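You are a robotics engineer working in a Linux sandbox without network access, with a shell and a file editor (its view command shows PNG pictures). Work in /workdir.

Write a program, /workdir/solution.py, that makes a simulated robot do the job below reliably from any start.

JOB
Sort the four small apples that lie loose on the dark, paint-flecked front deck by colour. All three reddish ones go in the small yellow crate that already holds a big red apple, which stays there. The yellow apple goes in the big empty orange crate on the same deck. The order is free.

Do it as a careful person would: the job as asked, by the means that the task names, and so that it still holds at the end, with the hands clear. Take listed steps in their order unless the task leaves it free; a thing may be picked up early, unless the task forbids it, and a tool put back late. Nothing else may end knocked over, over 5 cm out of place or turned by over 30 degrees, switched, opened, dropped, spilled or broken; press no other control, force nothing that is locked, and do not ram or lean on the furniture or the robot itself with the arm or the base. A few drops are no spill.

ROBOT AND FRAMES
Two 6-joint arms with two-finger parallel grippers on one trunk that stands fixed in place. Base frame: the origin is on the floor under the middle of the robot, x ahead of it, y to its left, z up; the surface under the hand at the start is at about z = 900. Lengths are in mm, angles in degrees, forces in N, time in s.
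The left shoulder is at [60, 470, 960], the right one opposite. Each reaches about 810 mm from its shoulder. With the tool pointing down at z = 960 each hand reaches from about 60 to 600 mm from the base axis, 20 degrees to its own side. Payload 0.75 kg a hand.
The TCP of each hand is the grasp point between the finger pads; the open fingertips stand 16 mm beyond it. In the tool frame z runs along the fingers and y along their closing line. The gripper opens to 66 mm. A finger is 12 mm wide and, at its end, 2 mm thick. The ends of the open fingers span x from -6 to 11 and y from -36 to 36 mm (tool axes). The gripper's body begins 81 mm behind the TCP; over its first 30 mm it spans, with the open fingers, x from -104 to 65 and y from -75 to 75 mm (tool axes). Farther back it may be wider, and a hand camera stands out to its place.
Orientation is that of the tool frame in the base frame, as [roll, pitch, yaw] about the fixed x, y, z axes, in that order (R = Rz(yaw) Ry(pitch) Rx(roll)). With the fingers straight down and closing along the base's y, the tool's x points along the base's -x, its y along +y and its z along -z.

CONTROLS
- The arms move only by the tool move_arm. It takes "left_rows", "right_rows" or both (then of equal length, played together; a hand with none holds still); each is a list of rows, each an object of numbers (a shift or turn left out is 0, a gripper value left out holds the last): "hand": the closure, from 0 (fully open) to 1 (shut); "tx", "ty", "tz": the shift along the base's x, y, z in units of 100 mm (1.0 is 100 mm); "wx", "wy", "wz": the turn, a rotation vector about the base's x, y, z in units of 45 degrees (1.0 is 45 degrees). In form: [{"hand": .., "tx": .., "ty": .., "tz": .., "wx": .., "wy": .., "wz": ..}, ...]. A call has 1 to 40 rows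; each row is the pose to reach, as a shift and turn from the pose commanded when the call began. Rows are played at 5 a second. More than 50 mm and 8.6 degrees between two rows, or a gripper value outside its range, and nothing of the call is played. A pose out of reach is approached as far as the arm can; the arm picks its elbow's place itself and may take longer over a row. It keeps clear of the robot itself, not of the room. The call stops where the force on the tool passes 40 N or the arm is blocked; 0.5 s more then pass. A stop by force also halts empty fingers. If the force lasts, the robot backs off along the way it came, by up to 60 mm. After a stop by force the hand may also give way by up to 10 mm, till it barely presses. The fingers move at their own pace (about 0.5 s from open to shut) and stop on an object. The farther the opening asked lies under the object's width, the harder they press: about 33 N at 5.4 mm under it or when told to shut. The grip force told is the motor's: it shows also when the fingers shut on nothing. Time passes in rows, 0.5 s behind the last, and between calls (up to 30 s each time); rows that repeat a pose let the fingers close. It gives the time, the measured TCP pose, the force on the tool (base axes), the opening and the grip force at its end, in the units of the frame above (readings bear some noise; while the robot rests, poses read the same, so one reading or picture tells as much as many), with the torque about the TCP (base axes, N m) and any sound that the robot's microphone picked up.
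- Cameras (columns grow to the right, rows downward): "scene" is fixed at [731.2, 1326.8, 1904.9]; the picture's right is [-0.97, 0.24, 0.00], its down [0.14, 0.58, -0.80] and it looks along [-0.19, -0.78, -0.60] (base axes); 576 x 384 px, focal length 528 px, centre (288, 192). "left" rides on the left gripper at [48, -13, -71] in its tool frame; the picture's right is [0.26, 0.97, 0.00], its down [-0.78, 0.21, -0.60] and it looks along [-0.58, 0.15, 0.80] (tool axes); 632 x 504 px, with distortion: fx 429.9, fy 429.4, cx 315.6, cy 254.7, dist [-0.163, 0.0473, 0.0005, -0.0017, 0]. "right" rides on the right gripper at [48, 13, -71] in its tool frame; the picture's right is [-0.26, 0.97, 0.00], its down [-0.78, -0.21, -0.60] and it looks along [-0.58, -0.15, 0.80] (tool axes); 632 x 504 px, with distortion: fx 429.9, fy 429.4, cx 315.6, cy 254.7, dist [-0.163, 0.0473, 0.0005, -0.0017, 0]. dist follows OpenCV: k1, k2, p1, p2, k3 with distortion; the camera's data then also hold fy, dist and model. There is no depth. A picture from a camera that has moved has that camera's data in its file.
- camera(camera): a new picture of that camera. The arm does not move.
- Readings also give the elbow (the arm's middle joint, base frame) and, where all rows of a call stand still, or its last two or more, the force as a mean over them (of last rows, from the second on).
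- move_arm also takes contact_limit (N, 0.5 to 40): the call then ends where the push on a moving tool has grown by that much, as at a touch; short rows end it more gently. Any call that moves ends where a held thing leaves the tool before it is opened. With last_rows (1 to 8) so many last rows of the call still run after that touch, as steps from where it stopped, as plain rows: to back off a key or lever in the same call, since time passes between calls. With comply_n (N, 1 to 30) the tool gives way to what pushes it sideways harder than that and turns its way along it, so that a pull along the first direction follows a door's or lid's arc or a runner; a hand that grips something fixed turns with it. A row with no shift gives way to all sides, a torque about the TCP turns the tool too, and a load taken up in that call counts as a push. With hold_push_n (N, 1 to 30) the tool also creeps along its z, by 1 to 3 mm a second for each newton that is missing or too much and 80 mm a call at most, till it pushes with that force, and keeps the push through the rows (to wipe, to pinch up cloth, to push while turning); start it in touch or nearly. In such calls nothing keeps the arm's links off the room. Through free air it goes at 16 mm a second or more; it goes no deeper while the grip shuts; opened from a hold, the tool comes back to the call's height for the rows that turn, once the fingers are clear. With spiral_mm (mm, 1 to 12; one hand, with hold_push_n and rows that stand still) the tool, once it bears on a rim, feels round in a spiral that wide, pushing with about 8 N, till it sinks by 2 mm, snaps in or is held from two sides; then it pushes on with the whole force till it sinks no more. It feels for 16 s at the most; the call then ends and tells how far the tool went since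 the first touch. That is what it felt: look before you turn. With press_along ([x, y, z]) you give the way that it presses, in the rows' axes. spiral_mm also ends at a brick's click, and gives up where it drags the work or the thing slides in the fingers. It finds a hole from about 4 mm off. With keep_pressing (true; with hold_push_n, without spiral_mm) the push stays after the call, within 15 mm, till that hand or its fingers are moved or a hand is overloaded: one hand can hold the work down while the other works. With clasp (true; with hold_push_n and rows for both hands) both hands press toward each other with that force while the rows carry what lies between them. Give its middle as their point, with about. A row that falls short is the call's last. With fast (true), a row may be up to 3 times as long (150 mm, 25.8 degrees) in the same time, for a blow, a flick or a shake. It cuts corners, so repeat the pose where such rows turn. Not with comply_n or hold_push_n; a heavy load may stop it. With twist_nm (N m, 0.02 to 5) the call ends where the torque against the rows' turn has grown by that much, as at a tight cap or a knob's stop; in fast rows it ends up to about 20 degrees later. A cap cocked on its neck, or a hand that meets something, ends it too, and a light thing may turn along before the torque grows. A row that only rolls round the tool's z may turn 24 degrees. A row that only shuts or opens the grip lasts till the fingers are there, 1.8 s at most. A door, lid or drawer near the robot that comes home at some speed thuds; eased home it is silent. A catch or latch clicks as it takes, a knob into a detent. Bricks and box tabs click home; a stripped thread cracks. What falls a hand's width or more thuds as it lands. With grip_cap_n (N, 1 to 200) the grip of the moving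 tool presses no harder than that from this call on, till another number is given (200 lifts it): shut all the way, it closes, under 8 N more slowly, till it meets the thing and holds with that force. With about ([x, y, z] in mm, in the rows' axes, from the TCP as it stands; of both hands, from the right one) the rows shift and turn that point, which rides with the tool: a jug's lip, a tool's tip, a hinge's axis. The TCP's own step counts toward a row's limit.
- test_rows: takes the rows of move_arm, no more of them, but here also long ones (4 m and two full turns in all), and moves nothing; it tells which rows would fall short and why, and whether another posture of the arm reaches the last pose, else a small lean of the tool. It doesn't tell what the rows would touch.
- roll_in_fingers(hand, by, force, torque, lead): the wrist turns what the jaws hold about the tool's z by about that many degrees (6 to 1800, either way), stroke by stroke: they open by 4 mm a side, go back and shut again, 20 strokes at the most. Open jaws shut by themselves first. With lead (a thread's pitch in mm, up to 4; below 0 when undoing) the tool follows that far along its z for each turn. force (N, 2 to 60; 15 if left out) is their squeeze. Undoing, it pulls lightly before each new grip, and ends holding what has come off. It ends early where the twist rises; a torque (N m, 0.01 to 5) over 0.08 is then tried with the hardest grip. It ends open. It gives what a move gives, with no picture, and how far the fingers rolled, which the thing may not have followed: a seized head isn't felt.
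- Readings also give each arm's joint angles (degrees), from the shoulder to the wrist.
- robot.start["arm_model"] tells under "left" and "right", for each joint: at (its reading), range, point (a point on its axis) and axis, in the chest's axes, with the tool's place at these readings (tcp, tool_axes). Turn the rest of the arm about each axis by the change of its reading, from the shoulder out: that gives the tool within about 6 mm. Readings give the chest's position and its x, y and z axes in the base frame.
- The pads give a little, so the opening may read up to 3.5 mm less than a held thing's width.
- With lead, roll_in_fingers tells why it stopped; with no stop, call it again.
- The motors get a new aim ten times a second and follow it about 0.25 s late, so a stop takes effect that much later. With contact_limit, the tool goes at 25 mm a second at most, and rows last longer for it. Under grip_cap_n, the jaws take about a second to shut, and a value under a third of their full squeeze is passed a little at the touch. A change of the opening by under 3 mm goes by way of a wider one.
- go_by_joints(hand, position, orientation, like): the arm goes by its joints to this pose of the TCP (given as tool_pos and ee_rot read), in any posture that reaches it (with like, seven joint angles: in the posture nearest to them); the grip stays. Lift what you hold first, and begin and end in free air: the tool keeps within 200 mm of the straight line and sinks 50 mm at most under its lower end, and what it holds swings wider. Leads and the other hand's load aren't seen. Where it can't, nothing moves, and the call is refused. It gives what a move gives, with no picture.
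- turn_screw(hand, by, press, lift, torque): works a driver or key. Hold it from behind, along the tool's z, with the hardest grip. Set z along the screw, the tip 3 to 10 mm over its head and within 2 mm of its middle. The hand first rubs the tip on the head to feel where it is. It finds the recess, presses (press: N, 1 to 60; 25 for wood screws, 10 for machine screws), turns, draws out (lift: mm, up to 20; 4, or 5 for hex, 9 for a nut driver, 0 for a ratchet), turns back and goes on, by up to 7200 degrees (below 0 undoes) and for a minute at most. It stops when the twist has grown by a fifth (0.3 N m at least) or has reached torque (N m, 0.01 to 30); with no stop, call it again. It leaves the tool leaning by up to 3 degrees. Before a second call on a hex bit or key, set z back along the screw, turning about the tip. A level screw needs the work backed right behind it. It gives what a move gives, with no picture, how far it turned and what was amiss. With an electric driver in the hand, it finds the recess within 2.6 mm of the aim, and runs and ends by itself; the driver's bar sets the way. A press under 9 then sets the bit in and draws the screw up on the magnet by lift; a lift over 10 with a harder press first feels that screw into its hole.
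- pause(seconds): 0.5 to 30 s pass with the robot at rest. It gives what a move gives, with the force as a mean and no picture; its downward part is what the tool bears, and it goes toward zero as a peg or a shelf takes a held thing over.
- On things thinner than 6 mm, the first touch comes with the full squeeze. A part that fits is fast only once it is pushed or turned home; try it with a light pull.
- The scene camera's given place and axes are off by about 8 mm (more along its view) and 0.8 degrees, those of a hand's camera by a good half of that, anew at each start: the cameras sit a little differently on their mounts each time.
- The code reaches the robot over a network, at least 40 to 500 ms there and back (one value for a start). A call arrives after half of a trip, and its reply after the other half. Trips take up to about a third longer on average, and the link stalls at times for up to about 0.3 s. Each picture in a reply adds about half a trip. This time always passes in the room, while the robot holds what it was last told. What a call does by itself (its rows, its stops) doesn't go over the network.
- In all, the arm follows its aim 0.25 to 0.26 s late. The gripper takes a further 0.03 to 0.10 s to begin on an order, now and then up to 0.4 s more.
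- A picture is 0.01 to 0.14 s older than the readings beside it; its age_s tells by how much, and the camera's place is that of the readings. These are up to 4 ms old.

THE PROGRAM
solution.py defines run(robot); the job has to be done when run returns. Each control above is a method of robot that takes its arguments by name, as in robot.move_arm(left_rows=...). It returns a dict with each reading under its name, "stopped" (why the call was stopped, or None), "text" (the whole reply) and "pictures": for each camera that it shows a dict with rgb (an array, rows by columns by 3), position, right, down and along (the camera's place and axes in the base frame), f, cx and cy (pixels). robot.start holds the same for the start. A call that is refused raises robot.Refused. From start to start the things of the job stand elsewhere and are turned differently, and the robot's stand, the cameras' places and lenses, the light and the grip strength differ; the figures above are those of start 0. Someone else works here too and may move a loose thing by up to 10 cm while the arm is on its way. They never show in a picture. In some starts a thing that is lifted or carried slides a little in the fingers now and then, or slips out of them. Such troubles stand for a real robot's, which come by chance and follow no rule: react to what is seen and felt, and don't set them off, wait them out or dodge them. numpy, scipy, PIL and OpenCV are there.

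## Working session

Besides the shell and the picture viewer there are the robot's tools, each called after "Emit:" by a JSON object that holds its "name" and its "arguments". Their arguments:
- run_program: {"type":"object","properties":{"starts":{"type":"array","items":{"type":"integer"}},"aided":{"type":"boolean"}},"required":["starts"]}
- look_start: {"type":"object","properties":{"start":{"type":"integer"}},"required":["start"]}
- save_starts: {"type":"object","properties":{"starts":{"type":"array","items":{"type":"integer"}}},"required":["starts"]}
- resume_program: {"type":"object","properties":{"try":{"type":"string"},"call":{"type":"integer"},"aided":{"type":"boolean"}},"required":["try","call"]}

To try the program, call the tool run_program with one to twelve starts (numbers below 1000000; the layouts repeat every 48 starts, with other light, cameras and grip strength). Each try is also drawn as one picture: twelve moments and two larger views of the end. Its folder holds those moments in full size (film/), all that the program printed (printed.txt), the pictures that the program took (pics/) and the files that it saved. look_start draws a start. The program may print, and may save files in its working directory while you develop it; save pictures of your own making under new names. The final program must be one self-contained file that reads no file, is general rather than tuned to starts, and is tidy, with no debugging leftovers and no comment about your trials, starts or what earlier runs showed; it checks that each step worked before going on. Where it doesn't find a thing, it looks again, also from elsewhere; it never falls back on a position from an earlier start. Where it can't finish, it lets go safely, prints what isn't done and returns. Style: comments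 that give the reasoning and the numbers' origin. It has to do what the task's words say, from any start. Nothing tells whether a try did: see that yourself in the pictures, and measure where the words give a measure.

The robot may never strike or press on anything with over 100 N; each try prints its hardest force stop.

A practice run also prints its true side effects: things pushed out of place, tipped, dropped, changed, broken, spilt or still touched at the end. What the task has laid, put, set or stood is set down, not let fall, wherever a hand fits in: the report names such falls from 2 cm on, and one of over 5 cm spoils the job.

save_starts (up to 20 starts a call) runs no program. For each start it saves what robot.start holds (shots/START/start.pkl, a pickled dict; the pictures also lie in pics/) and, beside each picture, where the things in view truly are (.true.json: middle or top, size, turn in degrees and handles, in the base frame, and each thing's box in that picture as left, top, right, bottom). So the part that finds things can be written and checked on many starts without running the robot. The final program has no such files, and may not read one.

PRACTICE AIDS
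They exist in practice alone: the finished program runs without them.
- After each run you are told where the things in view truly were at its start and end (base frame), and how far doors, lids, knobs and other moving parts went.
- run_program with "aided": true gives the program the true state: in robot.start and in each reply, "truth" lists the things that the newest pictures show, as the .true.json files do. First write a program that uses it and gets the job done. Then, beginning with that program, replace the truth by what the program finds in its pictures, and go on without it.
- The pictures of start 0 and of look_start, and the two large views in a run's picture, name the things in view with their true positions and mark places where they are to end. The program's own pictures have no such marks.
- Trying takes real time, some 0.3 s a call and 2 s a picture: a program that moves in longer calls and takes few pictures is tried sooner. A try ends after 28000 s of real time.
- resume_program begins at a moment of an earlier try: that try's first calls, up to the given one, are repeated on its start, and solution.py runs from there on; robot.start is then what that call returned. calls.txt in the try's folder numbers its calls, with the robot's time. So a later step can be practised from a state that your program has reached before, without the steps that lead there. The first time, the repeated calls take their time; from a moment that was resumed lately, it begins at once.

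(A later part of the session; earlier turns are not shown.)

Emit:
{"name": "run_program", "arguments": {"starts": [2,5], "aided": true}}

```text
start 2: the program ran to its end; ended at 316 s after 261 calls; force stops 0; side effects: none; picture: runs/006_start2/film.png
truly, at the start (base frame, mm): undersized apple middle [412.0, -70.0, 929.0], turned 116.0 degrees; yellow picking crate middle [610.0, -170.0, 942.0], turned 90.0 degrees; undersized apple middle [394.0, -277.0, 929.0], turned -156.0 degrees; undersized apple middle [417.0, -163.0, 931.0], turned 174.0 degrees; undersized apple middle [408.0, 43.0, 927.0], turned 99.0 degrees; crate middle [635.0, 339.0, 950.0], turned 173.0 degrees; apple middle [660.0, -271.0, 945.0], turned 90.0 degrees
truly, at the end (base frame, mm): undersized apple middle [413.0, -68.0, 929.0], turned 112.0 degrees; yellow picking crate middle [612.0, -170.0, 942.0], turned 90.0 degrees; undersized apple middle [394.0, -277.0, 929.0], turned -156.0 degrees; undersized apple middle [437.0, -166.0, 931.0], turned 172.0 degrees; undersized apple middle [408.0, 43.0, 927.0], turned 99.0 degrees; crate middle [635.0, 339.0, 950.0], turned 173.0 degrees; apple middle [662.0, -271.0, 945.0], turned 90.0 degrees
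-90 ang 227 op 60.8 [ 1.4  2.  17.4] 4 [1. 1. 0.]
-75 ang 242 op 60.5 [ 1.3  1.8 17.7] 4 [2. 1. 0.]
-60 ang 257 op 60.5 [ 2.6  0.4 17.8] 4 [0. 1. 0.]
-45 ang 272 op 62.4 [ 2.9 -0.5 14.9] 4 [ 0. -2.  0.]
-30 ang 287 op 61.2 [ 3.3 -1.7 17.3] 4 [ 0. -1.  0.]
-15 ang 301 op 63.2 [ 1.9 -2.6 16.6] 4 [ 1. -2.  0.]
0 ang 316 op 62.0 [ 3.3 -2.3 18.1] 4 [ 1. -1.  0.]
15 ang 331 op 62.8 [ 3.2 -3.7 17.6] 4 [ 2. -2.  0.]
30 ang 346 op 62.8 [ 2.8 -2.7 17.6] 4 [2. 0. 0.]
45 ang 1 op 61.2 [ 4.1 -3.5 17.4] 4 [ 3. -1.  0.]
60 ang 15 op 60.8 [ 3.5 -3.2 18.8] 4 [3. 1. 0.]
75 ang 32 op 60.1 [ 5.2 -3.6 20. ] 4 [3. 1. 0.]
90 ang 47 op 60.8 [ 4.8 -2.5 17. ] 4 [2. 1. 0.]
0 27 op 59.7 25.2 [ 2.3 -2.2 23.5] 1 [ 1. -2.  0.]
0 23 op 59.7 25.3 [ 2.2 -2.5 20.6] 0 [ 2. -1.  0.]
0 19 op 59.7 24.1 [ 3.1 -1.7 15.2] 0 [ 0. -1.  0.]
0 15 op 58.5 24.8 [ 1.5 -1.4 11.9] 0 [1. 0. 0.]
0 11 op 56.9 24.9 [ 3.2 -1.3  7.3] 0 [ 0. -1.  0.]
0 7 op 56.2 24.4 [ 1.6 -1.6  4.3] 0 [1. 0. 0.]
0 3 op 55.0 24.6 [ 2.9 -0.8  0. ] 0 [0. 0. 0.]
0 -1 op 53.4 24.7 [ 1.6  0.1 -5.5] 0 [-1.  1.  0.]
0 -5 op 52.3 24.4 [ 1.4  0.1 -9.2] 1 [-3.  4.  0.]
0 -9 op 51.9 24.9 [  1.8  -0.2 -10.4] 3 [-4.  5.  0.]
4 10 op 56.2 24.9 [-1.4 -1.3  6.5] 0 [ 1. -2.  0.]
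-4 10 op 56.2 24.1 [ 6.  -1.5  6.2] 0 [1. 0. 0.]
8 10 op 56.2 24.8 [-6.  -1.3  6.9] 0 [ 1. -1.  0.]
-8 10 op 56.2 24.3 [10.8 -0.7  7.4] 0 [0. 0. 0.]
6 0 op 53.8 24.7 [-3.3 -0.2 -2.5] 0 [0. 0. 0.]
-6 0 op 53.4 25.0 [ 7.7 -0.6 -3.1] 0 [1. 0. 0.]

start 5: the program ran to its end; ended at 330 s after 261 calls; force stops 0; side effects: none; picture: runs/006_start5/film.png
truly, at the start (base frame, mm): undersized apple middle [389.0, -129.0, 929.0], turned -7.0 degrees; yellow picking crate middle [646.0, -222.0, 942.0], turned 28.0 degrees; undersized apple middle [377.0, -338.0, 929.0], turned 174.0 degrees; undersized apple middle [378.0, -224.0, 931.0], turned 51.0 degrees; undersized apple middle [370.0, -40.0, 927.0], turned 42.0 degrees; crate middle [622.0, 347.0, 950.0], turned 136.0 degrees; apple middle [580.0, -313.0, 945.0], turned 28.0 degrees
truly, at the end (base frame, mm): undersized apple middle [383.0, -124.0, 929.0], turned -6.0 degrees; yellow picking crate middle [646.0, -222.0, 942.0], turned 28.0 degrees; undersized apple middle [377.0, -338.0, 929.0], turned 174.0 degrees; undersized apple middle [367.0, -231.0, 931.0], turned 52.0 degrees; undersized apple middle [370.0, -40.0, 927.0], turned 42.0 degrees; crate middle [622.0, 347.0, 950.0], turned 136.0 degrees; apple middle [580.0, -313.0, 945.0], turned 28.0 degrees
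-90 ang 347 op 62.1 [ 2.7 -1.5 18.6] 4 [-2. -1.  0.]
-75 ang 2 op 61.4 [ 2.  -2.4 17.7] 4 [-1. -2.  0.]
-60 ang 17 op 60.8 [ 1.8 -0.9 18.5] 4 [ 0. -2.  0.]
-45 ang 31 op 60.2 [ 3.8 -1.  19. ] 4 [-1. -1.  0.]
-30 ang 46 op 60.2 [ 3.4 -0.  17.2] 4 [0. 0. 0.]
-15 ang 61 op 60.8 [ 2.6  0.2 15.8] 4 [0. 0. 0.]
0 ang 76 op 59.8 [ 2.7  1.4 18.1] 4 [0. 0. 0.]
15 ang 91 op 60.5 [ 1.6  1.9 17.1] 4 [0. 1. 0.]
30 ang 107 op 61.1 [ 3.2  1.9 17. ] 3 [-1.  0.  0.]
45 ang 122 op 62.1 [ 2.4  1.2 18.3] 4 [-1.  0.  0.]
60 ang 137 op 61.4 [ 1.7  1.  18.7] 4 [-1.  0.  0.]
75 ang 152 op 62.1 [ 0.7  2.  18. ] 4 [-2.  0.  0.]
90 ang 167 op 62.1 [ 4.1  1.7 18.8] 4 [-2. -2.  0.]
0 27 op 59.2 24.1 [ 1.8  2.4 24.9] 0 [-2.  1.  0.]
0 23 op 59.8 24.0 [ 2.1  2.5 19.9] 0 [-1.  1.  0.]
0 19 op 59.8 23.1 [ 1.1  1.7 16.1] 0 [-1.  1.  0.]
0 15 op 59.5 24.2 [ 1.8  2.  13.1] 0 [0. 1. 0.]
0 11 op 58.2 23.5 [2.8 1.3 9.1] 0 [-1.  0.  0.]
0 7 op 57.0 23.5 [0.7 1.4 5.5] 0 [0. 1. 0.]
0 3 op 55.7 24.2 [3.6 1.5 0.8] 0 [-1.  0.  0.]
0 -1 op 54.7 23.5 [ 2.3  0.6 -2.5] 0 [1. 0. 0.]
0 -5 op 53.4 24.1 [ 2.3  0.8 -8.2] 0 [0. 0. 0.]
0 -9 op 52.5 24.0 [  2.3   0.7 -11.9] 0 [1. 0. 0.]
4 10 op 57.3 24.0 [-0.7  1.3  7.9] 0 [-1.  0.  0.]
-4 10 op 57.6 24.0 [6.2 1.  7.8] 0 [0. 0. 0.]
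8 10 op 56.6 24.2 [-6.6  1.9  7.7] 0 [-1.  0.  0.]
-8 10 op 57.0 24.0 [10.   1.4  6.6] 0 [0. 0. 0.]
6 0 op 55.0 23.5 [-3.6  1.6 -1.6] 0 [0. 1. 0.]
-6 0 op 55.0 23.7 [ 9.3  0.5 -2.3] 0 [ 0. -1.  0.]
```

```bash
cd /workdir && ls -la . parts dev runs shots | head -120 && cat parts/10_arm.py
```

```text
.:
total 28108
drwxr-xr-x  8 agent agent    4096 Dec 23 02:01 .
drwxr-xr-x 22 root  root     4096 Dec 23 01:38 ..
drwxr-xr-x  2 agent agent    4096 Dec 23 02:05 dev
-rw-r--r--  1 agent agent     551 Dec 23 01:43 dump.py
-rw-r--r--  1 agent agent 2271927 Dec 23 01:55 g.png
-rw-r--r--  1 agent agent 4360024 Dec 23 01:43 m_left0.png
-rw-r--r--  1 agent agent 4504906 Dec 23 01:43 m_left1.png
-rw-r--r--  1 agent agent 4501949 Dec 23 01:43 m_right0.png
-rw-r--r--  1 agent agent 4942266 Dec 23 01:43 m_right1.png
-rw-r--r--  1 agent agent 4066380 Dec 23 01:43 m_scene0.png
-rw-r--r--  1 agent agent 4072818 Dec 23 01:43 m_scene1.png
drwxr-xr-x  2 agent agent    4096 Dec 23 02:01 parts
drwxr-xr-x  2 agent agent    4096 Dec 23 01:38 pics
drwxr-xr-x 13 agent agent    4096 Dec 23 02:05 runs
drwxr-xr-x 22 agent agent    4096 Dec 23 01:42 shots
-rw-r--r--  1 agent agent    9914 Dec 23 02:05 solution.py
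drwxr-xr-x  3 agent agent    4096 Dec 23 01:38 start0

dev:
total 72
drwxr-xr-x 2 agent agent 4096 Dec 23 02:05 .
drwxr-xr-x 8 agent agent 4096 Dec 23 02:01 ..
-rw-r--r-- 1 agent agent 1666 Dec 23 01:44 base.py
-rw-r--r-- 1 agent agent 5096 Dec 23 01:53 bundle.py
-rw-r--r-- 1 agent agent 1284 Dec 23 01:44 e1.py
-rw-r--r-- 1 agent agent 1175 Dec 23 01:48 e2.py
-rw-r--r-- 1 agent agent 2563 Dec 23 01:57 e3.py
-rw-r--r-- 1 agent agent 1529 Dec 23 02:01 e4.py
-rw-r--r-- 1 agent agent 1150 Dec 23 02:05 e5.py
-rw-r--r-- 1 agent agent 3563 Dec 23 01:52 fingerfit.py
-rw-r--r-- 1 agent agent 1596 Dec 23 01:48 kin.py
-rw-r--r-- 1 agent agent 1572 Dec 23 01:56 lag.py
-rw-r--r-- 1 agent agent  417 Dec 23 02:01 logger.py
-rw-r--r-- 1 agent agent 3493 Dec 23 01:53 mount.pkl
-rw-r--r-- 1 agent agent 3797 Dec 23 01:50 posefit.py
-rw-r--r-- 1 agent agent 1725 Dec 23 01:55 shape.py
-rw-r--r-- 1 agent agent 2087 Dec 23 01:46 util.py

parts:
total 20
drwxr-xr-x 2 agent agent 4096 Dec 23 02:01 .
drwxr-xr-x 8 agent agent 4096 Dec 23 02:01 ..
-rw-r--r-- 1 agent agent 8347 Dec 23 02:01 10_arm.py

runs:
total 52
drwxr-xr-x 13 agent agent 4096 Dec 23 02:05 .
drwxr-xr-x  8 agent agent 4096 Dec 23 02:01 ..
drwxr-xr-x  4 agent agent 4096 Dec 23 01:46 002_start0
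drwxr-xr-x  4 agent agent 4096 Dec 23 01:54 003_start0
drwxr-xr-x  4 agent agent 4096 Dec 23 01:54 003_start1
drwxr-xr-x  4 agent agent 4096 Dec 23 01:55 003_start5
drwxr-xr-x  4 agent agent 4096 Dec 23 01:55 003_start6
drwxr-xr-x  4 agent agent 4096 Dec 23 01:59 004_start0
drwxr-xr-x  4 agent agent 4096 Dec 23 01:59 004_start2
drwxr-xr-x  4 agent agent 4096 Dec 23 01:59 004_start5
drwxr-xr-x  4 agent agent 4096 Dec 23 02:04 005_start2
drwxr-xr-x  4 agent agent 4096 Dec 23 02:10 006_start2
drwxr-xr-x  4 agent agent 4096 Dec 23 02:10 006_start5

shots:
total 88
drwxr-xr-x 22 agent agent 4096 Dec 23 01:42 .
drwxr-xr-x  8 agent agent 4096 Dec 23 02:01 ..
drwxr-xr-x  3 agent agent 4096 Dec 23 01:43 0
drwxr-xr-x  3 agent agent 4096 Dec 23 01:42 1
drwxr-xr-x  3 agent agent 4096 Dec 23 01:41 10
drwxr-xr-x  3 agent agent 4096 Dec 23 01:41 11
drwxr-xr-x  3 agent agent 4096 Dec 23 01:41 12
drwxr-xr-x  3 agent agent 4096 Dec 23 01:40 13
drwxr-xr-x  3 agent agent 4096 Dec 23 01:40 14
drwxr-xr-x  3 agent agent 4096 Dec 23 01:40 15
drwxr-xr-x  3 agent agent 4096 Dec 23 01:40 16
drwxr-xr-x  3 agent agent 4096 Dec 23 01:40 17
drwxr-xr-x  3 agent agent 4096 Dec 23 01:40 18
drwxr-xr-x  3 agent agent 4096 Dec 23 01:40 19
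drwxr-xr-x  3 agent agent 4096 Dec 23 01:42 2
drwxr-xr-x  3 agent agent 4096 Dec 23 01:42 3
drwxr-xr-x  3 agent agent 4096 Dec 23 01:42 4
drwxr-xr-x  3 agent agent 4096 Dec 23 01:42 5
drwxr-xr-x  3 agent agent 4096 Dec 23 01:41 6
drwxr-xr-x  3 agent agent 4096 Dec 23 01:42 7
drwxr-xr-x  3 agent agent 4096 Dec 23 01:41 8
drwxr-xr-x  3 agent agent 4096 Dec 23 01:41 9
import itertools

import cv2
import numpy as np
from scipy.ndimage import gaussian_filter1d, map_coordinates, maximum_filter
from scipy.optimize import least_squares
from scipy.spatial.transform import Rotation

X, Y, Z = np.eye(3)
norm = np.linalg.norm


class Setback(Exception):
    """A step did not work out; the job looks again and goes on from what it sees."""


def turn(vector):
    """Rotation matrices for rotation vectors given in degrees."""
    vector = np.asarray(vector, float)
    return Rotation.from_rotvec(vector.reshape(-1, 3), degrees=True).as_matrix().reshape(vector.shape + (3,))


def about(axis, angle):
    return turn(np.multiply.outer(angle, axis))


def turn_between(old, new):
    return Rotation.from_matrix(new @ old.T).as_rotvec(degrees=True)


def unit(vector):
    return vector / np.maximum(norm(vector, axis=-1, keepdims=True), 1e-9)


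# ---------------------------------------------------------------------------------------------
# Arms
# ---------------------------------------------------------------------------------------------

# Distances between the joint points of robot.start["arm_model"]. The upper arm is cranked, so
# that the arm is straight when the elbow reads CRANK.
UPPER_ARM, FOREARM, WRIST_TO_TCP, CRANK = 305.9, 300.0, 199.7, 11.3
FINGERS_DOWN = np.diag([-1.0, 1.0, -1.0])
# The joints' ranges less a few degrees. The elbow is kept well bent: as the arm straightens,
# joint friction alone reads as nearly the 40 N that stop a move.
JOINT_MIN = np.array([-120, -95, 33, -90, 15, -168])
JOINT_MAX = np.array([120, 66, 150, 90, 122, 168])


class Arm:
    """Kinematics of one arm, and moves that make up for the friction in its joints."""

    def __init__(self, robot, side):
        self.robot, self.side = robot, side
        self.sign = 1 if side == "left" else -1
        self.shoulder = np.array([60.0, 470.0 * self.sign, 960.0])
        self.command = None  # the pose that rows count from; None while it isn't known
        self.skew = np.zeros(3)  # how the hand is truly turned from its reading, in wrist axes
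        self.read(robot.start)

    def read(self, reply):
        self.p = np.array(reply[self.side + "_tool_pos"], float)
        self.R = Rotation.from_euler("xyz", reply[self.side + "_ee_rot"], degrees=True).as_matrix()
        self.opening = reply[self.side + "_opening"]
        self.squeeze = reply[self.side + "_finger_force"]
        self.force = np.array(reply[self.side + "_ft_force"], float)

    def joints(self, p, R):
        """Joint angles (elbow up) for poses; a pose out of reach gives a straight elbow."""
        wrist = p - WRIST_TO_TCP * R[..., 2] - self.shoulder
        cos_bend = ((wrist ** 2).sum(-1) - UPPER_ARM ** 2 - FOREARM ** 2) / (2 * UPPER_ARM * FOREARM)
        bend = np.arccos(np.clip(cos_bend, -1, 1))
        waist = np.arctan2(wrist[..., 1], wrist[..., 0])
        upper = (np.arctan2(norm(wrist[..., :2], axis=-1), wrist[..., 2])
                 - np.arctan2(FOREARM * np.sin(bend), UPPER_ARM + FOREARM * np.cos(bend)))
        waist, upper, bend = np.degrees([waist, upper, bend])
        m = about(Y, -upper - bend) @ about(Z, -waist) @ R
        roll, pitch, spin = np.degrees([np.arctan2(m[..., 1, 2], m[..., 0, 2]),
                                        np.arccos(np.clip(m[..., 2, 2], -1, 1)),
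                                        np.arctan2(m[..., 2, 1], -m[..., 2, 0])])
        return np.stack([waist, upper - CRANK, bend + CRANK, roll, pitch, spin], -1)

    def pose(self, q):
        upper = about(Z, q[0]) @ about(Y, q[1] + CRANK)
        fore = about(Z, q[0]) @ about(Y, q[1] + q[2])
        R = fore @ about(Z, q[3]) @ about(Y, q[4]) @ about(Z, q[5])
        return self.shoulder + UPPER_ARM * upper[:, 2] + FOREARM * fore[:, 2] + WRIST_TO_TCP * R[:, 2], R

    def reaches(self, p, R):
        q = self.joints(p, R)
        return ((q > JOINT_MIN) & (q < JOINT_MAX)).all(-1)

    def attitude(self, p, lean, spin=0.0, side_lean=0.0):
        """Fingers down, then leaning away from the shoulder and sideways, spun about their length.

        With no spin they close across the arm's plane and the camera is on the shoulder's side.
        """
        out = p - self.shoulder
        bearing = np.degrees(np.arctan2(out[..., 1], out[..., 0]))
        return about(Z, bearing) @ about(Y, -lean) @ about(X, side_lean) @ about(Z, spin) @ FINGERS_DOWN

    def least_lean(self, p, span):
        """The outward lean at which the wrist is no farther than span from the shoulder."""
        out = p - self.shoulder
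        far = norm(out, axis=-1)
        at_tcp = np.arccos(np.clip((far ** 2 + WRIST_TO_TCP ** 2 - span ** 2) / (2 * far * WRIST_TO_TCP), -1, 1))
        return np.maximum(0, np.degrees(np.arccos(-out[..., 2] / far) - at_tcp))

    def wrist_axes(self, p, R):
        """The tool's axes with the last joint's turn taken out: the skew is steady in them."""
        return R @ about(Z, -self.joints(p, R)[..., 5])

    def true_axes(self, p, R):
        return turn(self.wrist_axes(p, R) @ self.skew) @ R

    def swing(self, start, end, step=35.0):
        """Poses between two others, evenly spaced in the joints and so all within reach."""
        q0, q1 = self.joints(*start), self.joints(*end)
        count = int(max(norm(end[0] - start[0]) / step, np.abs(q1 - q0).max() / 7)) + 1
        return [self.pose(q) for q in np.linspace(q0, q1, count + 1)[1:]]

    def anchor(self):
        """Make the commanded pose known: only go_by_joints takes an absolute one."""
        p, R = self.p, self.R
        like = self.joints(p, R) * [-self.sign, 1, 1, -self.sign, 1, -self.sign]
        reply = self.robot.go_by_joints(
            hand=self.side, position=p.tolist(), like=np.insert(like, 2, 0).tolist(),
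            orientation=Rotation.from_matrix(R).as_euler("xyz", degrees=True).tolist())
        self.read(reply)
        self.command = p, R

    def move(self, *poses, step=35.0):
        """Pass through the poses, by about step mm a row.

        Shoulder and elbow follow their command when they sink, but trail it when they lift: the
        shoulder by 0.49 degrees per 100 mm of reach, the elbow by 0.8 (readings against commands).
        Uncorrected, that leaves the hand up to 35 mm low, so a lifting joint is led by as much.
        """
        if self.command is None:
            self.anchor()
        q, aim = self.joints(self.p, self.R), self.joints(*self.command)
        commands = []
        for start, end in itertools.pairwise([(self.p, self.R), *poses]):
            for p, R in self.swing(start, end, step):
                wanted = self.joints(p, R)
                trail = np.array([0, 0.0049 * norm((p - self.shoulder)[:2]), 0.8, 0, 0, 0])
                moving = np.abs(wanted - q) > 0.1
                aim = np.where(moving, wanted - trail * (wanted < q), np.clip(aim, wanted - trail, wanted))
                q = np.where(moving, wanted, q)
                commands.append(self.pose(aim))
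        self.play(commands)

    def play(self, commands, **extra):
        """Send commanded poses as rows, split to fit 50 mm and 8.6 degrees a row, 40 rows a call."""
        steps = []
        for (p0, R0), (p1, R1) in itertools.pairwise([self.command, *commands]):
            spin = turn_between(R0, R1)
            count = int(max(norm(p1 - p0) / 49, norm(spin) / 7.5)) + 1
            steps += [(p0 + f * (p1 - p0), turn(f * spin) @ R0) for f in np.arange(1, count + 1) / count]
        # 16 rows turn by 120 degrees at most, where rotation vectors still add up nearly straight.
        for first in range(0, len(steps), 16):
            p0, R0 = self.command
            part = steps[first:first + 16]
            rows = [dict(zip(("tx", "ty", "tz", "wx", "wy", "wz"),
                             np.r_[(p - p0) / 100, turn_between(R0, R) / 45].tolist()), **extra) for p, R in part]
            reply = self.robot.move_arm(**{self.side + "_rows": rows})
            self.read(reply)
            if reply["stopped"] or "out of reach" in reply["text"]:
                self.command = None
                raise Setback(f"the {self.side} arm stopped: {reply['stopped'] or 'out of reach'}")
            self.command = part[-1]

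    def grip(self, closure):
        if self.command is None:
            self.anchor()
        self.play([self.command], hand=closure)
```

```bash
cd /workdir && for f in dev/logger.py dev/util.py dev/posefit.py dev/fingerfit.py dev/bundle.py; do echo "=== $f"; cat $f; done
```

```text
=== dev/logger.py


import pickle as _pk, time as _time
np.set_printoptions(suppress=True, precision=1, linewidth=200)
class Logged:
    def __init__(s, r): s._r = r; s.start = r.start; s.Refused = r.Refused; s.log = [('start', {}, r.start)]
    def __getattr__(s, n):
        def f(**k):
            o = getattr(s._r, n)(**k); s.log.append((n, k, o)); return o
        return f
    def save(s): _pk.dump(s.log, open('log.pkl', 'wb'))
=== dev/util.py
import pickle,numpy as np,cv2,json
from scipy.spatial.transform import Rotation as Rot
def proj(p,X):
    X=np.asarray(X,float);R=np.array([p['right'],p['down'],p['along']]);c=(X-p['position'])@R.T
    x,y=c[...,0]/c[...,2],c[...,1]/c[...,2]
    k1,k2,p1,p2,k3=p.get('dist',np.zeros(5));r2=x*x+y*y;g=1+k1*r2+k2*r2*r2
    return np.stack([p['f']*(x*g+2*p1*x*y+p2*(r2+2*x*x))+p['cx'],p.get('fy',p['f'])*(y*g+p1*(r2+2*y*y)+2*p2*x*y)+p['cy']],-1)
def pose(o,h): return np.array(o[h+'_tool_pos']),Rot.from_euler('xyz',o[h+'_ee_rot'],degrees=True).as_matrix()
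def pics(path):
    out=[]
    for n,k,o in pickle.load(open(path,'rb')):
        if 'left_tool_pos' in o: last=o
        for c,p in o['pictures'].items(): out.append((c,p,last,o.get('truth')))
    return out
def draw_truth(p,things,sc=1):
    im=cv2.resize(np.ascontiguousarray(p['rgb'][...,::-1]),None,fx=sc,fy=sc,interpolation=cv2.INTER_CUBIC)
    def poly(X,col):
        c=(X-p['position'])@np.array([p['right'],p['down'],p['along']]).T
        ok=(c[:,2]>10)&(np.hypot(c[:,0],c[:,1])<1.3*c[:,2])
        for q in (proj(p,X)[ok]+.5)*sc-.5: cv2.circle(im,(int(round(q[0])),int(round(q[1]))),0,col,-1)
    for t in things:
        c=np.array(t['centre'])
        if 'apple' in t['name']:
            d=c-p['position'];D=np.linalg.norm(d);d/=D;u=np.cross(d,[0,1,0]);u/=np.linalg.norm(u);v=np.cross(d,u);a=np.linspace(0,6.28,150)[:,None];r=np.mean(t['size'])/2
            poly(c+(u*np.cos(a)+v*np.sin(a))*r/np.sqrt(1-(r/D)**2),(0,255,0))
        else:
            s=np.array(t['size'])/2;R=Rot.from_euler('z',t['yaw'],degrees=True).as_matrix()
            for z in (-1,1):
                C=np.array([[1,1,z],[-1,1,z],[-1,-1,z],[1,-1,z],[1,1,z]])*s@R.T+c
                for i in range(4): poly(np.linspace(C[i],C[i+1],200),(255,255,0))
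    return im
def grid(ims,n):
    ims=list(ims)+[np.zeros_like(ims[0])]*(-len(ims)%n)
    return np.vstack([np.hstack(ims[i:i+n]) for i in range(0,len(ims),n)])
def shot(s): return pickle.load(open(f'shots/{s}/start.pkl','rb')),json.load(open(f'shots/{s}/pics/000_scene.true.json'))['things']
=== dev/posefit.py
import sys;sys.path.insert(0,'/workdir/dev')
from util import *
from scipy.optimize import least_squares
from scipy.ndimage import map_coordinates,gaussian_filter1d
np.set_printoptions(suppress=True,linewidth=200,precision=2)
def rrect(hx,hy,r,step=8):
    P=[];N=[]
    for k,(sx,sy) in enumerate([(1,1),(-1,1),(-1,-1),(1,-1)]):
        c=np.array([sx*(hx-r),sy*(hy-r)])
        for a in np.linspace(k*np.pi/2,(k+1)*np.pi/2,6): P.append(c+r*np.array([np.cos(a),np.sin(a)]))
    return np.array(P)
def body(t,g=(0,0,25)):
    c=np.array(t['centre']);s=np.array(t['size'])/2
    R=Rot.from_euler('z',t['yaw'],degrees=True).as_matrix()
    return np.vstack([np.c_[rrect(s[0]-i,s[1]-i,g[2]),np.full(24,z)] for i,z in zip(g[:2],t['foot_top_z'])])@R.T+[c[0],c[1],0]
def moved(p,x):
    R=Rot.from_rotvec(np.radians(x[3:6])).as_matrix();q=dict(p);q['position']=p['position']+x[:3]
    for k in('right','down','along'):q[k]=R@p[k]
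    return q
def contour(p,t):
    c=np.array(t['centre']);Rc=np.array([p['right'],p['down'],p['along']])
    if 'apple' in t['name']:
        d=c-p['position'];D=np.linalg.norm(d);d/=D;u=np.cross(d,[0,1,0]);u/=np.linalg.norm(u);v=np.cross(d,u);a=np.linspace(0,6.28,40)[:,None];r=np.mean(t['size'])/2
        return c+(u*np.cos(a)+v*np.sin(a))*r/np.sqrt(1-(r/D)**2),-u*np.sin(a)+v*np.cos(a)
    B=body(t);d=B-p['position'];i=cv2.convexHull((d[:,:2]/-d[:,2:]*1000).astype('f4'),returnPoints=False,clockwise=True)[:,0];X=[];T=[]
    for a,b in zip(B[i],B[np.roll(i,-1)]):
        n=int(np.linalg.norm(b-a)/8)+1;X+=list(a+(b-a)*((np.arange(n)+.5)/n)[:,None]);T+=[(b-a)/np.linalg.norm(b-a)]*n
    return np.array(X),np.array(T)
def fit(p,things,fm,x=None):
    im=cv2.GaussianBlur(p['rgb'].astype('f4'),(0,0),.8);W=im[...,0]-im[...,2];H,Wd=W.shape
    warm=(W>65)&(im[...,0]>im[...,1]*.95)
    x=np.zeros(6) if x is None else x
    for rng in (45,30,20,12,8,5,4):
        q=moved(p,x);XT=[contour(q,t) for t in things if t['name']!='apple'];X=np.vstack([a for a,b in XT]);T=np.vstack([b for a,b in XT])
        c=(X-q['position'])@np.array([q['right'],q['down'],q['along']]).T;ok=(c[:,2]>10)&(np.hypot(c[:,0],c[:,1])<1.2*c[:,2]);X,T=X[ok],T[ok]
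        uv=proj(q,X);t=proj(q,X+T)-uv;t/=np.linalg.norm(t,axis=1)[:,None];n=np.c_[t[:,1],-t[:,0]]
        s=np.arange(-rng-4,rng+4.1,.5);P=uv[:,None]+n[:,None]*s[:,None];co=[P[...,1],P[...,0]]
        pr=map_coordinates(W,co,order=1);wm=map_coordinates(warm.astype('f4'),co,order=1);f=map_coordinates(fm.astype('f4'),co,order=1,cval=1)
        g=-gaussian_filter1d(pr,1.5,axis=1,order=1)[:,8:-8]*(wm[:,:-16]>.5)*(wm[:,16:]<.5)*(f[:,16:]<.1)*(f[:,8:-8]<.1)
        j=g.argmax(1);ok=g.max(1)>5;E=uv+n*s[8:-8][j][:,None];X,E,n=X[ok],E[ok],n[ok]
        r=least_squares(lambda x:np.r_[((proj(moved(p,x),X)-E)*n).sum(1),x[:3]/30*rng/4,x[3:]/8*rng/4],x,loss='cauchy',f_scale=rng/4);x=r.x
    sd=np.sqrt(np.diag(np.linalg.inv(r.jac.T@r.jac)))*2
    return x,sd,len(X),np.median(abs(r.fun)),E
def fingermask(ps):
    m=np.max([cv2.GaussianBlur(p['rgb'].astype('f4'),(0,0),1).max(2) for p in ps],0)
    return cv2.dilate(cv2.morphologyEx((m<88).astype('u1'),cv2.MORPH_OPEN,np.ones((5,5))),np.ones((5,5)))
if __name__=='__main__':
  for run in sys.argv[1:]:
    P=pics(f'runs/{run}/log.pkl');out=[]
    for h in('right','left'):
        Q=[x for x in P if x[0]==h];fm=fingermask([x[1] for x in Q])
        for c,p,o,t in Q:
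            x,sd,n,e,E=fit(p,t,fm);T,R=pose(o,h);dR=Rot.from_rotvec(np.radians(x[3:])).as_matrix()
            dt=p['position']+x[:3]+dR@(T-p['position'])-T
            out.append((c,p,o,t,x,sd))
            if sd[:3].max()<4: print(run[-2:],h[0],T.round(),'dTCP',dt.round(1),'rot_w',x[3:].round(1),'rot_tool',(x[3:]@R).round(1),'sd %.1f e %.2f'%(sd[:3].max(),e))
    pickle.dump(out,open(f'runs/{run}/fit.pkl','wb'))
=== dev/fingerfit.py
import sys;sys.path.insert(0,'/workdir/dev')
from posefit import *
import glob
K=dict(f=429.9,fy=429.4,cx=315.6,cy=254.7,dist=[-0.163,0.0473,0.0005,-0.0017,0])
data=[];M={'left':[],'right':[]}
for s in range(20):
    d,t=shot(s)
    for h in M:
        p=d['pictures'][h];T,R=pose(d,h);M[h].append(np.r_[(p['position']-T)@R,p['right']@R,p['down']@R,p['along']@R])
        ps=[p]+[x[1] for f in glob.glob(f'runs/003_start{s}/log.pkl') for x in pics(f) if x[0]==h]
        data.append((s,h,np.mean([np.log(np.clip(cv2.GaussianBlur(p['rgb'].astype('f4'),(0,0),1).max(2),30,130)) for p in ps],0)))
for h in M:
    m=np.mean(M[h],0);print(h,np.round(m,4).tolist(),np.std(M[h],0)[:3]);M[h]=dict(K,position=m[:3],right=m[3:6],down=m[6:9],along=m[9:])
for x in pics('runs/003_start1/log.pkl')[1:9]:
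    T,R=pose(x[2],x[0]);print(x[0],(x[1]['position']-T)@R,x[1]['along']@R*57.3)
def model(g):
    a=np.array([g[0],34+g[8],g[1]]);b=np.array([g[2],34,g[3]]);A=a+[g[4],g[5],-35];B=b+[g[6],g[7],-35];X=[];T=[]
    for sy in(1,-1):
        for u,v,n in((A,a,20),(a,b,8),(b,B,20)):
            f=np.linspace(.15,.85,n) if n==8 else np.linspace(.03,.97,n)
            X.append((u+(v-u)*f[:,None])*[1,sy,1]);T+=[sy*(v-u)*[1,sy,1]/100]*n
    return np.vstack(X),np.array(T)
def un(q,g):
    X,T=model(g);uv=proj(q,X);t=proj(q,X+T)-uv;t/=np.linalg.norm(t,axis=1)[:,None];return uv,np.c_[-t[:,1],t[:,0]]
g=np.array([9,16,-2,16,13,12,-16,4,1.])
# rough start from hand-read points of one picture
def seg(P,E): return np.min(np.linalg.norm(P-E,axis=1))
def r0(g):
    a=np.array([g[0],34+g[8],g[1]]);b=np.array([g[2],34,g[3]]);f=np.linspace(0,1.6,3000)[:,None];A=a+f*[g[4],g[5],-35];B=b+f*[g[6],g[7],-35];q=moved(M['right'],np.r_[0,g[9],0,0,0,0]);m=[1,-1,1]
    return np.r_[proj(q,a)-(465,134),proj(q,b)-(467,171),proj(q,a*m)-(194,203),proj(q,b*m)-(204,238),seg(proj(q,A),(632,157)),seg(proj(q,B),(580,402)),seg(proj(q,A*m),(0,318)),seg(proj(q,B*m),(165,504))]
g=np.array([8,19,-2.5,19,9,12,-12,3.5,.8])
xs=[]
G=np.stack(np.meshgrid(*[np.arange(-11,11.1,1)]*3),-1).reshape(-1,3)
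for s,h,V in data:
    X,_=model(g);uv,n=un(M[h],g);P=proj(M[h],X[None]-G[:,None]);sm=lambda P:map_coordinates(V,[P[...,1],P[...,0]],order=0,cval=np.nan)
    sc=np.nan_to_num(np.clip(sm(P+4*n)-sm(P-4*n),-.3,.4)).mean(1);xs.append(np.r_[G[sc.argmax()],0,0,0])
xs=np.array(xs)
for rng in(8,5,3,3):
    obs=[]
    for (s,h,V),x in zip(data,xs):
        uv,n=un(moved(M[h],x),g);t=np.arange(-rng,rng+.1,.25);P=uv[:,None]+n[:,None]*t[:,None]
        d=gaussian_filter1d(map_coordinates(V,[P[...,1],P[...,0]],order=1,cval=np.nan),3,axis=1,order=1,mode='nearest');ok=np.nan_to_num(d.max(1))>.012
        obs.append((uv+n*t[np.nan_to_num(d).argmax(1)][:,None],n,ok))
    def res(v):
        return np.concatenate([np.r_[((proj(moved(M[d[1]],x),model(v[:9])[0])-E)*n).sum(1)[ok],x[:3]/3,x[3:]/.3] for d,x,(E,n,ok) in zip(data,v[9:].reshape(-1,6),obs)])
    r=least_squares(res,np.r_[g,xs.ravel()],loss='soft_l1',max_nfev=8);g=r.x[:9];xs=r.x[9:].reshape(-1,6);print(g,np.median(abs(r.fun)))
for d,x,o in list(zip(data,xs,obs))[:14]: print(d[:2],x,o[2].sum())
print(xs.mean(0),xs.std(0),abs(xs).max(0),min(o[2].sum() for o in obs))
pickle.dump({d[:2]:x for d,x in zip(data,xs)},open('dev/mount.pkl','wb'))
ims=[]
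for i in (1,8,9,14,21,27):
    s,h,V=data[i];im=np.ascontiguousarray((255*(shot(s)[0]['pictures'][h]['rgb'][...,::-1]/255)**.6).astype('u1'))
    for q in un(moved(M[h],xs[i]),g)[0]: cv2.circle(im,tuple(q.round().astype(int)),1,(0,0,255),-1)
    ims.append(im[80:400])
cv2.imwrite('g.png',grid(ims,2))
=== dev/bundle.py
import sys;sys.path.insert(0,'/workdir/dev')
from posefit import *
from scipy.sparse import lil_matrix
def rays(p,uv):
    K=np.array([[p['f'],0,p['cx']],[0,p.get('fy',p['f']),p['cy']],[0,0,1]])
    xy=cv2.undistortPointsIter(np.array(uv,float).reshape(-1,1,2),K,np.array(p.get('dist',np.zeros(5))),None,None,(3,30,1e-6))[:,0]
    d=np.c_[xy,np.ones(len(xy))]@np.array([p['right'],p['down'],p['along']]);return d/np.linalg.norm(d,axis=1)[:,None]
mount=pickle.load(open('/workdir/dev/mount.pkl','rb'))
if __name__=='__main__':
 for run in sys.argv[1:]:
    s=int(run.split('start')[1]);F=pickle.load(open(f'runs/{run}/fit.pkl','rb'));things=F[0][3]
    FM={h:fingermask([f[1] for f in F if f[0]==h]) for h in('left','right')}
    V=[];sift=cv2.SIFT_create(contrastThreshold=.01)
    gx,gy=np.meshgrid(np.arange(200,900.,.7),np.arange(-500,700.,.7));G=np.stack([gx,gy,gx*0+900],-1)
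    for h,p,o,t,x,sd in F:
        T,R=pose(o,h);m=mount[s,h];p=moved(p,np.r_[R@m[:3]*.97,R@m[3:]])
        w=np.median([f[4][3:] for f in F if f[0]==h and f[5][:3].max()<4],0);dR=Rot.from_rotvec(np.radians(w)).as_matrix();x=np.r_[dR@(p['position']-T)+T-p['position'],w]
        q=moved(p,x);uv=proj(q,G).astype('f4');c=(G-q['position'])@np.array([q['right'],q['down'],q['along']]).T;uv[np.hypot(c[...,0],c[...,1])>1.2*c[...,2]]=-99
        im=cv2.remap(p['rgb'],uv[...,0],uv[...,1],cv2.INTER_CUBIC);b=cv2.GaussianBlur(p['rgb'].astype('f4'),(0,0),1.5)
        ok=((b[...,2]>.8*b[...,1])&(b[...,0]-b[...,2]<70)&(FM[h]==0)).astype('u1');ok=cv2.erode(cv2.remap(ok,uv[...,0],uv[...,1],cv2.INTER_NEAREST),np.ones((15,15)))
        k,d=sift.detectAndCompute(im[...,0].copy(),ok);XY=np.array([a.pt for a in k]).reshape(-1,2)*.7+[200,-500]
        V.append(dict(h=h,p=p,o=o,x=x,XY=XY,d=d,ray=rays(p,proj(q,np.c_[XY,np.full(len(XY),900)])) if len(k) else None))
    Mt=[]
    for i,a in enumerate(V):
        for j,b in enumerate(V[:i]):
            if len(a['XY'])<5 or len(b['XY'])<5: continue
            m=np.array([(u.queryIdx,u.trainIdx) for u,v in cv2.BFMatcher().knnMatch(a['d'],b['d'],2) if u.distance<.75*v.distance and np.linalg.norm(a['XY'][u.queryIdx]-b['XY'][u.trainIdx])<35])
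            if len(m)<8: continue
            _,ok=cv2.findHomography(a['XY'][m[:,0]],b['XY'][m[:,1]],cv2.RANSAC,1.);m=m[ok[:,0]>0]
            if len(m)>=8: m=m[np.random.permutation(len(m))[:40]];Mt.append((i,j,a['ray'][m[:,0]],b['ray'][m[:,1]]))
    x=np.array([v['x'] for v in V]);I=np.concatenate([[m[0]]*len(m[2]) for m in Mt]);J=np.concatenate([[m[1]]*len(m[2]) for m in Mt]);RA=np.vstack([m[2] for m in Mt]);RB=np.vstack([m[3] for m in Mt]);C=np.array([v['p']['position'] for v in V]);x0=x.copy()
    def edges(v,x,rng):
        p=v['p'];q=moved(p,x);im=cv2.GaussianBlur(p['rgb'].astype('f4'),(0,0),.8);W=im[...,0]-im[...,2];warm=(W>65)&(im[...,0]>im[...,1]*.95)
        XT=[contour(q,t) for t in things if 'crate' in t['name']];X=np.vstack([a for a,b in XT]);T=np.vstack([b for a,b in XT])
        c=(X-q['position'])@np.array([q['right'],q['down'],q['along']]).T;ok=(c[:,2]>10)&(np.hypot(c[:,0],c[:,1])<1.2*c[:,2]);X,T=X[ok],T[ok]
        if not len(X): return X,np.zeros((0,2)),np.zeros((0,2))
        uv=proj(q,X);t=proj(q,X+T)-uv;t/=np.linalg.norm(t,axis=1)[:,None];n=np.c_[t[:,1],-t[:,0]]
        s=np.arange(-rng-4,rng+4.1,.5);P=uv[:,None]+n[:,None]*s[:,None];co=[P[...,1],P[...,0]]
        pr=map_coordinates(W,co,order=1);wm=map_coordinates(warm.astype('f4'),co,order=1);f=map_coordinates(FM[v['h']].astype('f4'),co,order=1,cval=1)
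        g=-gaussian_filter1d(pr,1.5,axis=1,order=1)[:,8:-8]*(wm[:,:-16]>.5)*(wm[:,16:]<.5)*(f[:,16:]<.1)*(f[:,8:-8]<.1)
        ok=g.max(1)>5;return X[ok],(uv+n*s[8:-8][g.argmax(1)][:,None])[ok],n[ok]
    for rng in(20,8,4):
        Ed=[edges(v,a,rng) for v,a in zip(V,x)]
        def res(x):
            x=x.reshape(-1,6);R=Rot.from_rotvec(np.radians(x[:,3:])).as_matrix();c=C+x[:,:3]
            def hit(I,r): d=np.einsum('nij,nj->ni',R[I],r);return c[I,:2]+d[:,:2]*((900-c[I,2])/d[:,2])[:,None]
            return np.concatenate([(hit(I,RA)-hit(J,RB)).ravel()/.5,((x-x0)/[8,8,8,2,2,2]).ravel()]+[((proj(moved(v['p'],a),X)-E)*n).sum(1)/(rng/3) for v,a,(X,E,n) in zip(V,x,Ed)])
        r=least_squares(res,x.ravel(),loss='soft_l1' if rng>10 else 'cauchy',max_nfev=25);x=r.x.reshape(-1,6)
    e=np.concatenate([np.c_[X[:,2],((proj(moved(v['p'],a),X)-E)*n).sum(1)] for v,a,(X,E,n) in zip(V,x,Ed)])
    print(run,len(I),'deck',np.median(abs(r.fun[:2*len(I)]))*.5,'top',np.percentile(e[e[:,0]>984,1],[25,50,75]),'foot',np.percentile(e[e[:,0]<901,1],[25,50,75]));out=[]
    for i,(v,a) in enumerate(zip(V,x)):
        T,R=pose(v['o'],v['h']);dR=Rot.from_rotvec(np.radians(a[3:])).as_matrix();dt=C[i]+a[:3]+dR@(T-C[i])-T;n=(I==i).sum()+(J==i).sum()
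        az=np.arctan2(T[1]-(470 if v['h']=='left' else -470),T[0]-60);A=Rot.from_euler('z',az).as_matrix()
        if n>20: print(v['h'][0],T.round(),'dTCP(arm)',(dt@A).round(1),'rot(arm)',(a[3:]@A).round(1),n);out.append((v['h'],moved(v['p'],a),v['o'],dt,a[3:],FM[v['h']]))
    pickle.dump((out,things),open(f'runs/{run}/bundle.pkl','wb'))
```

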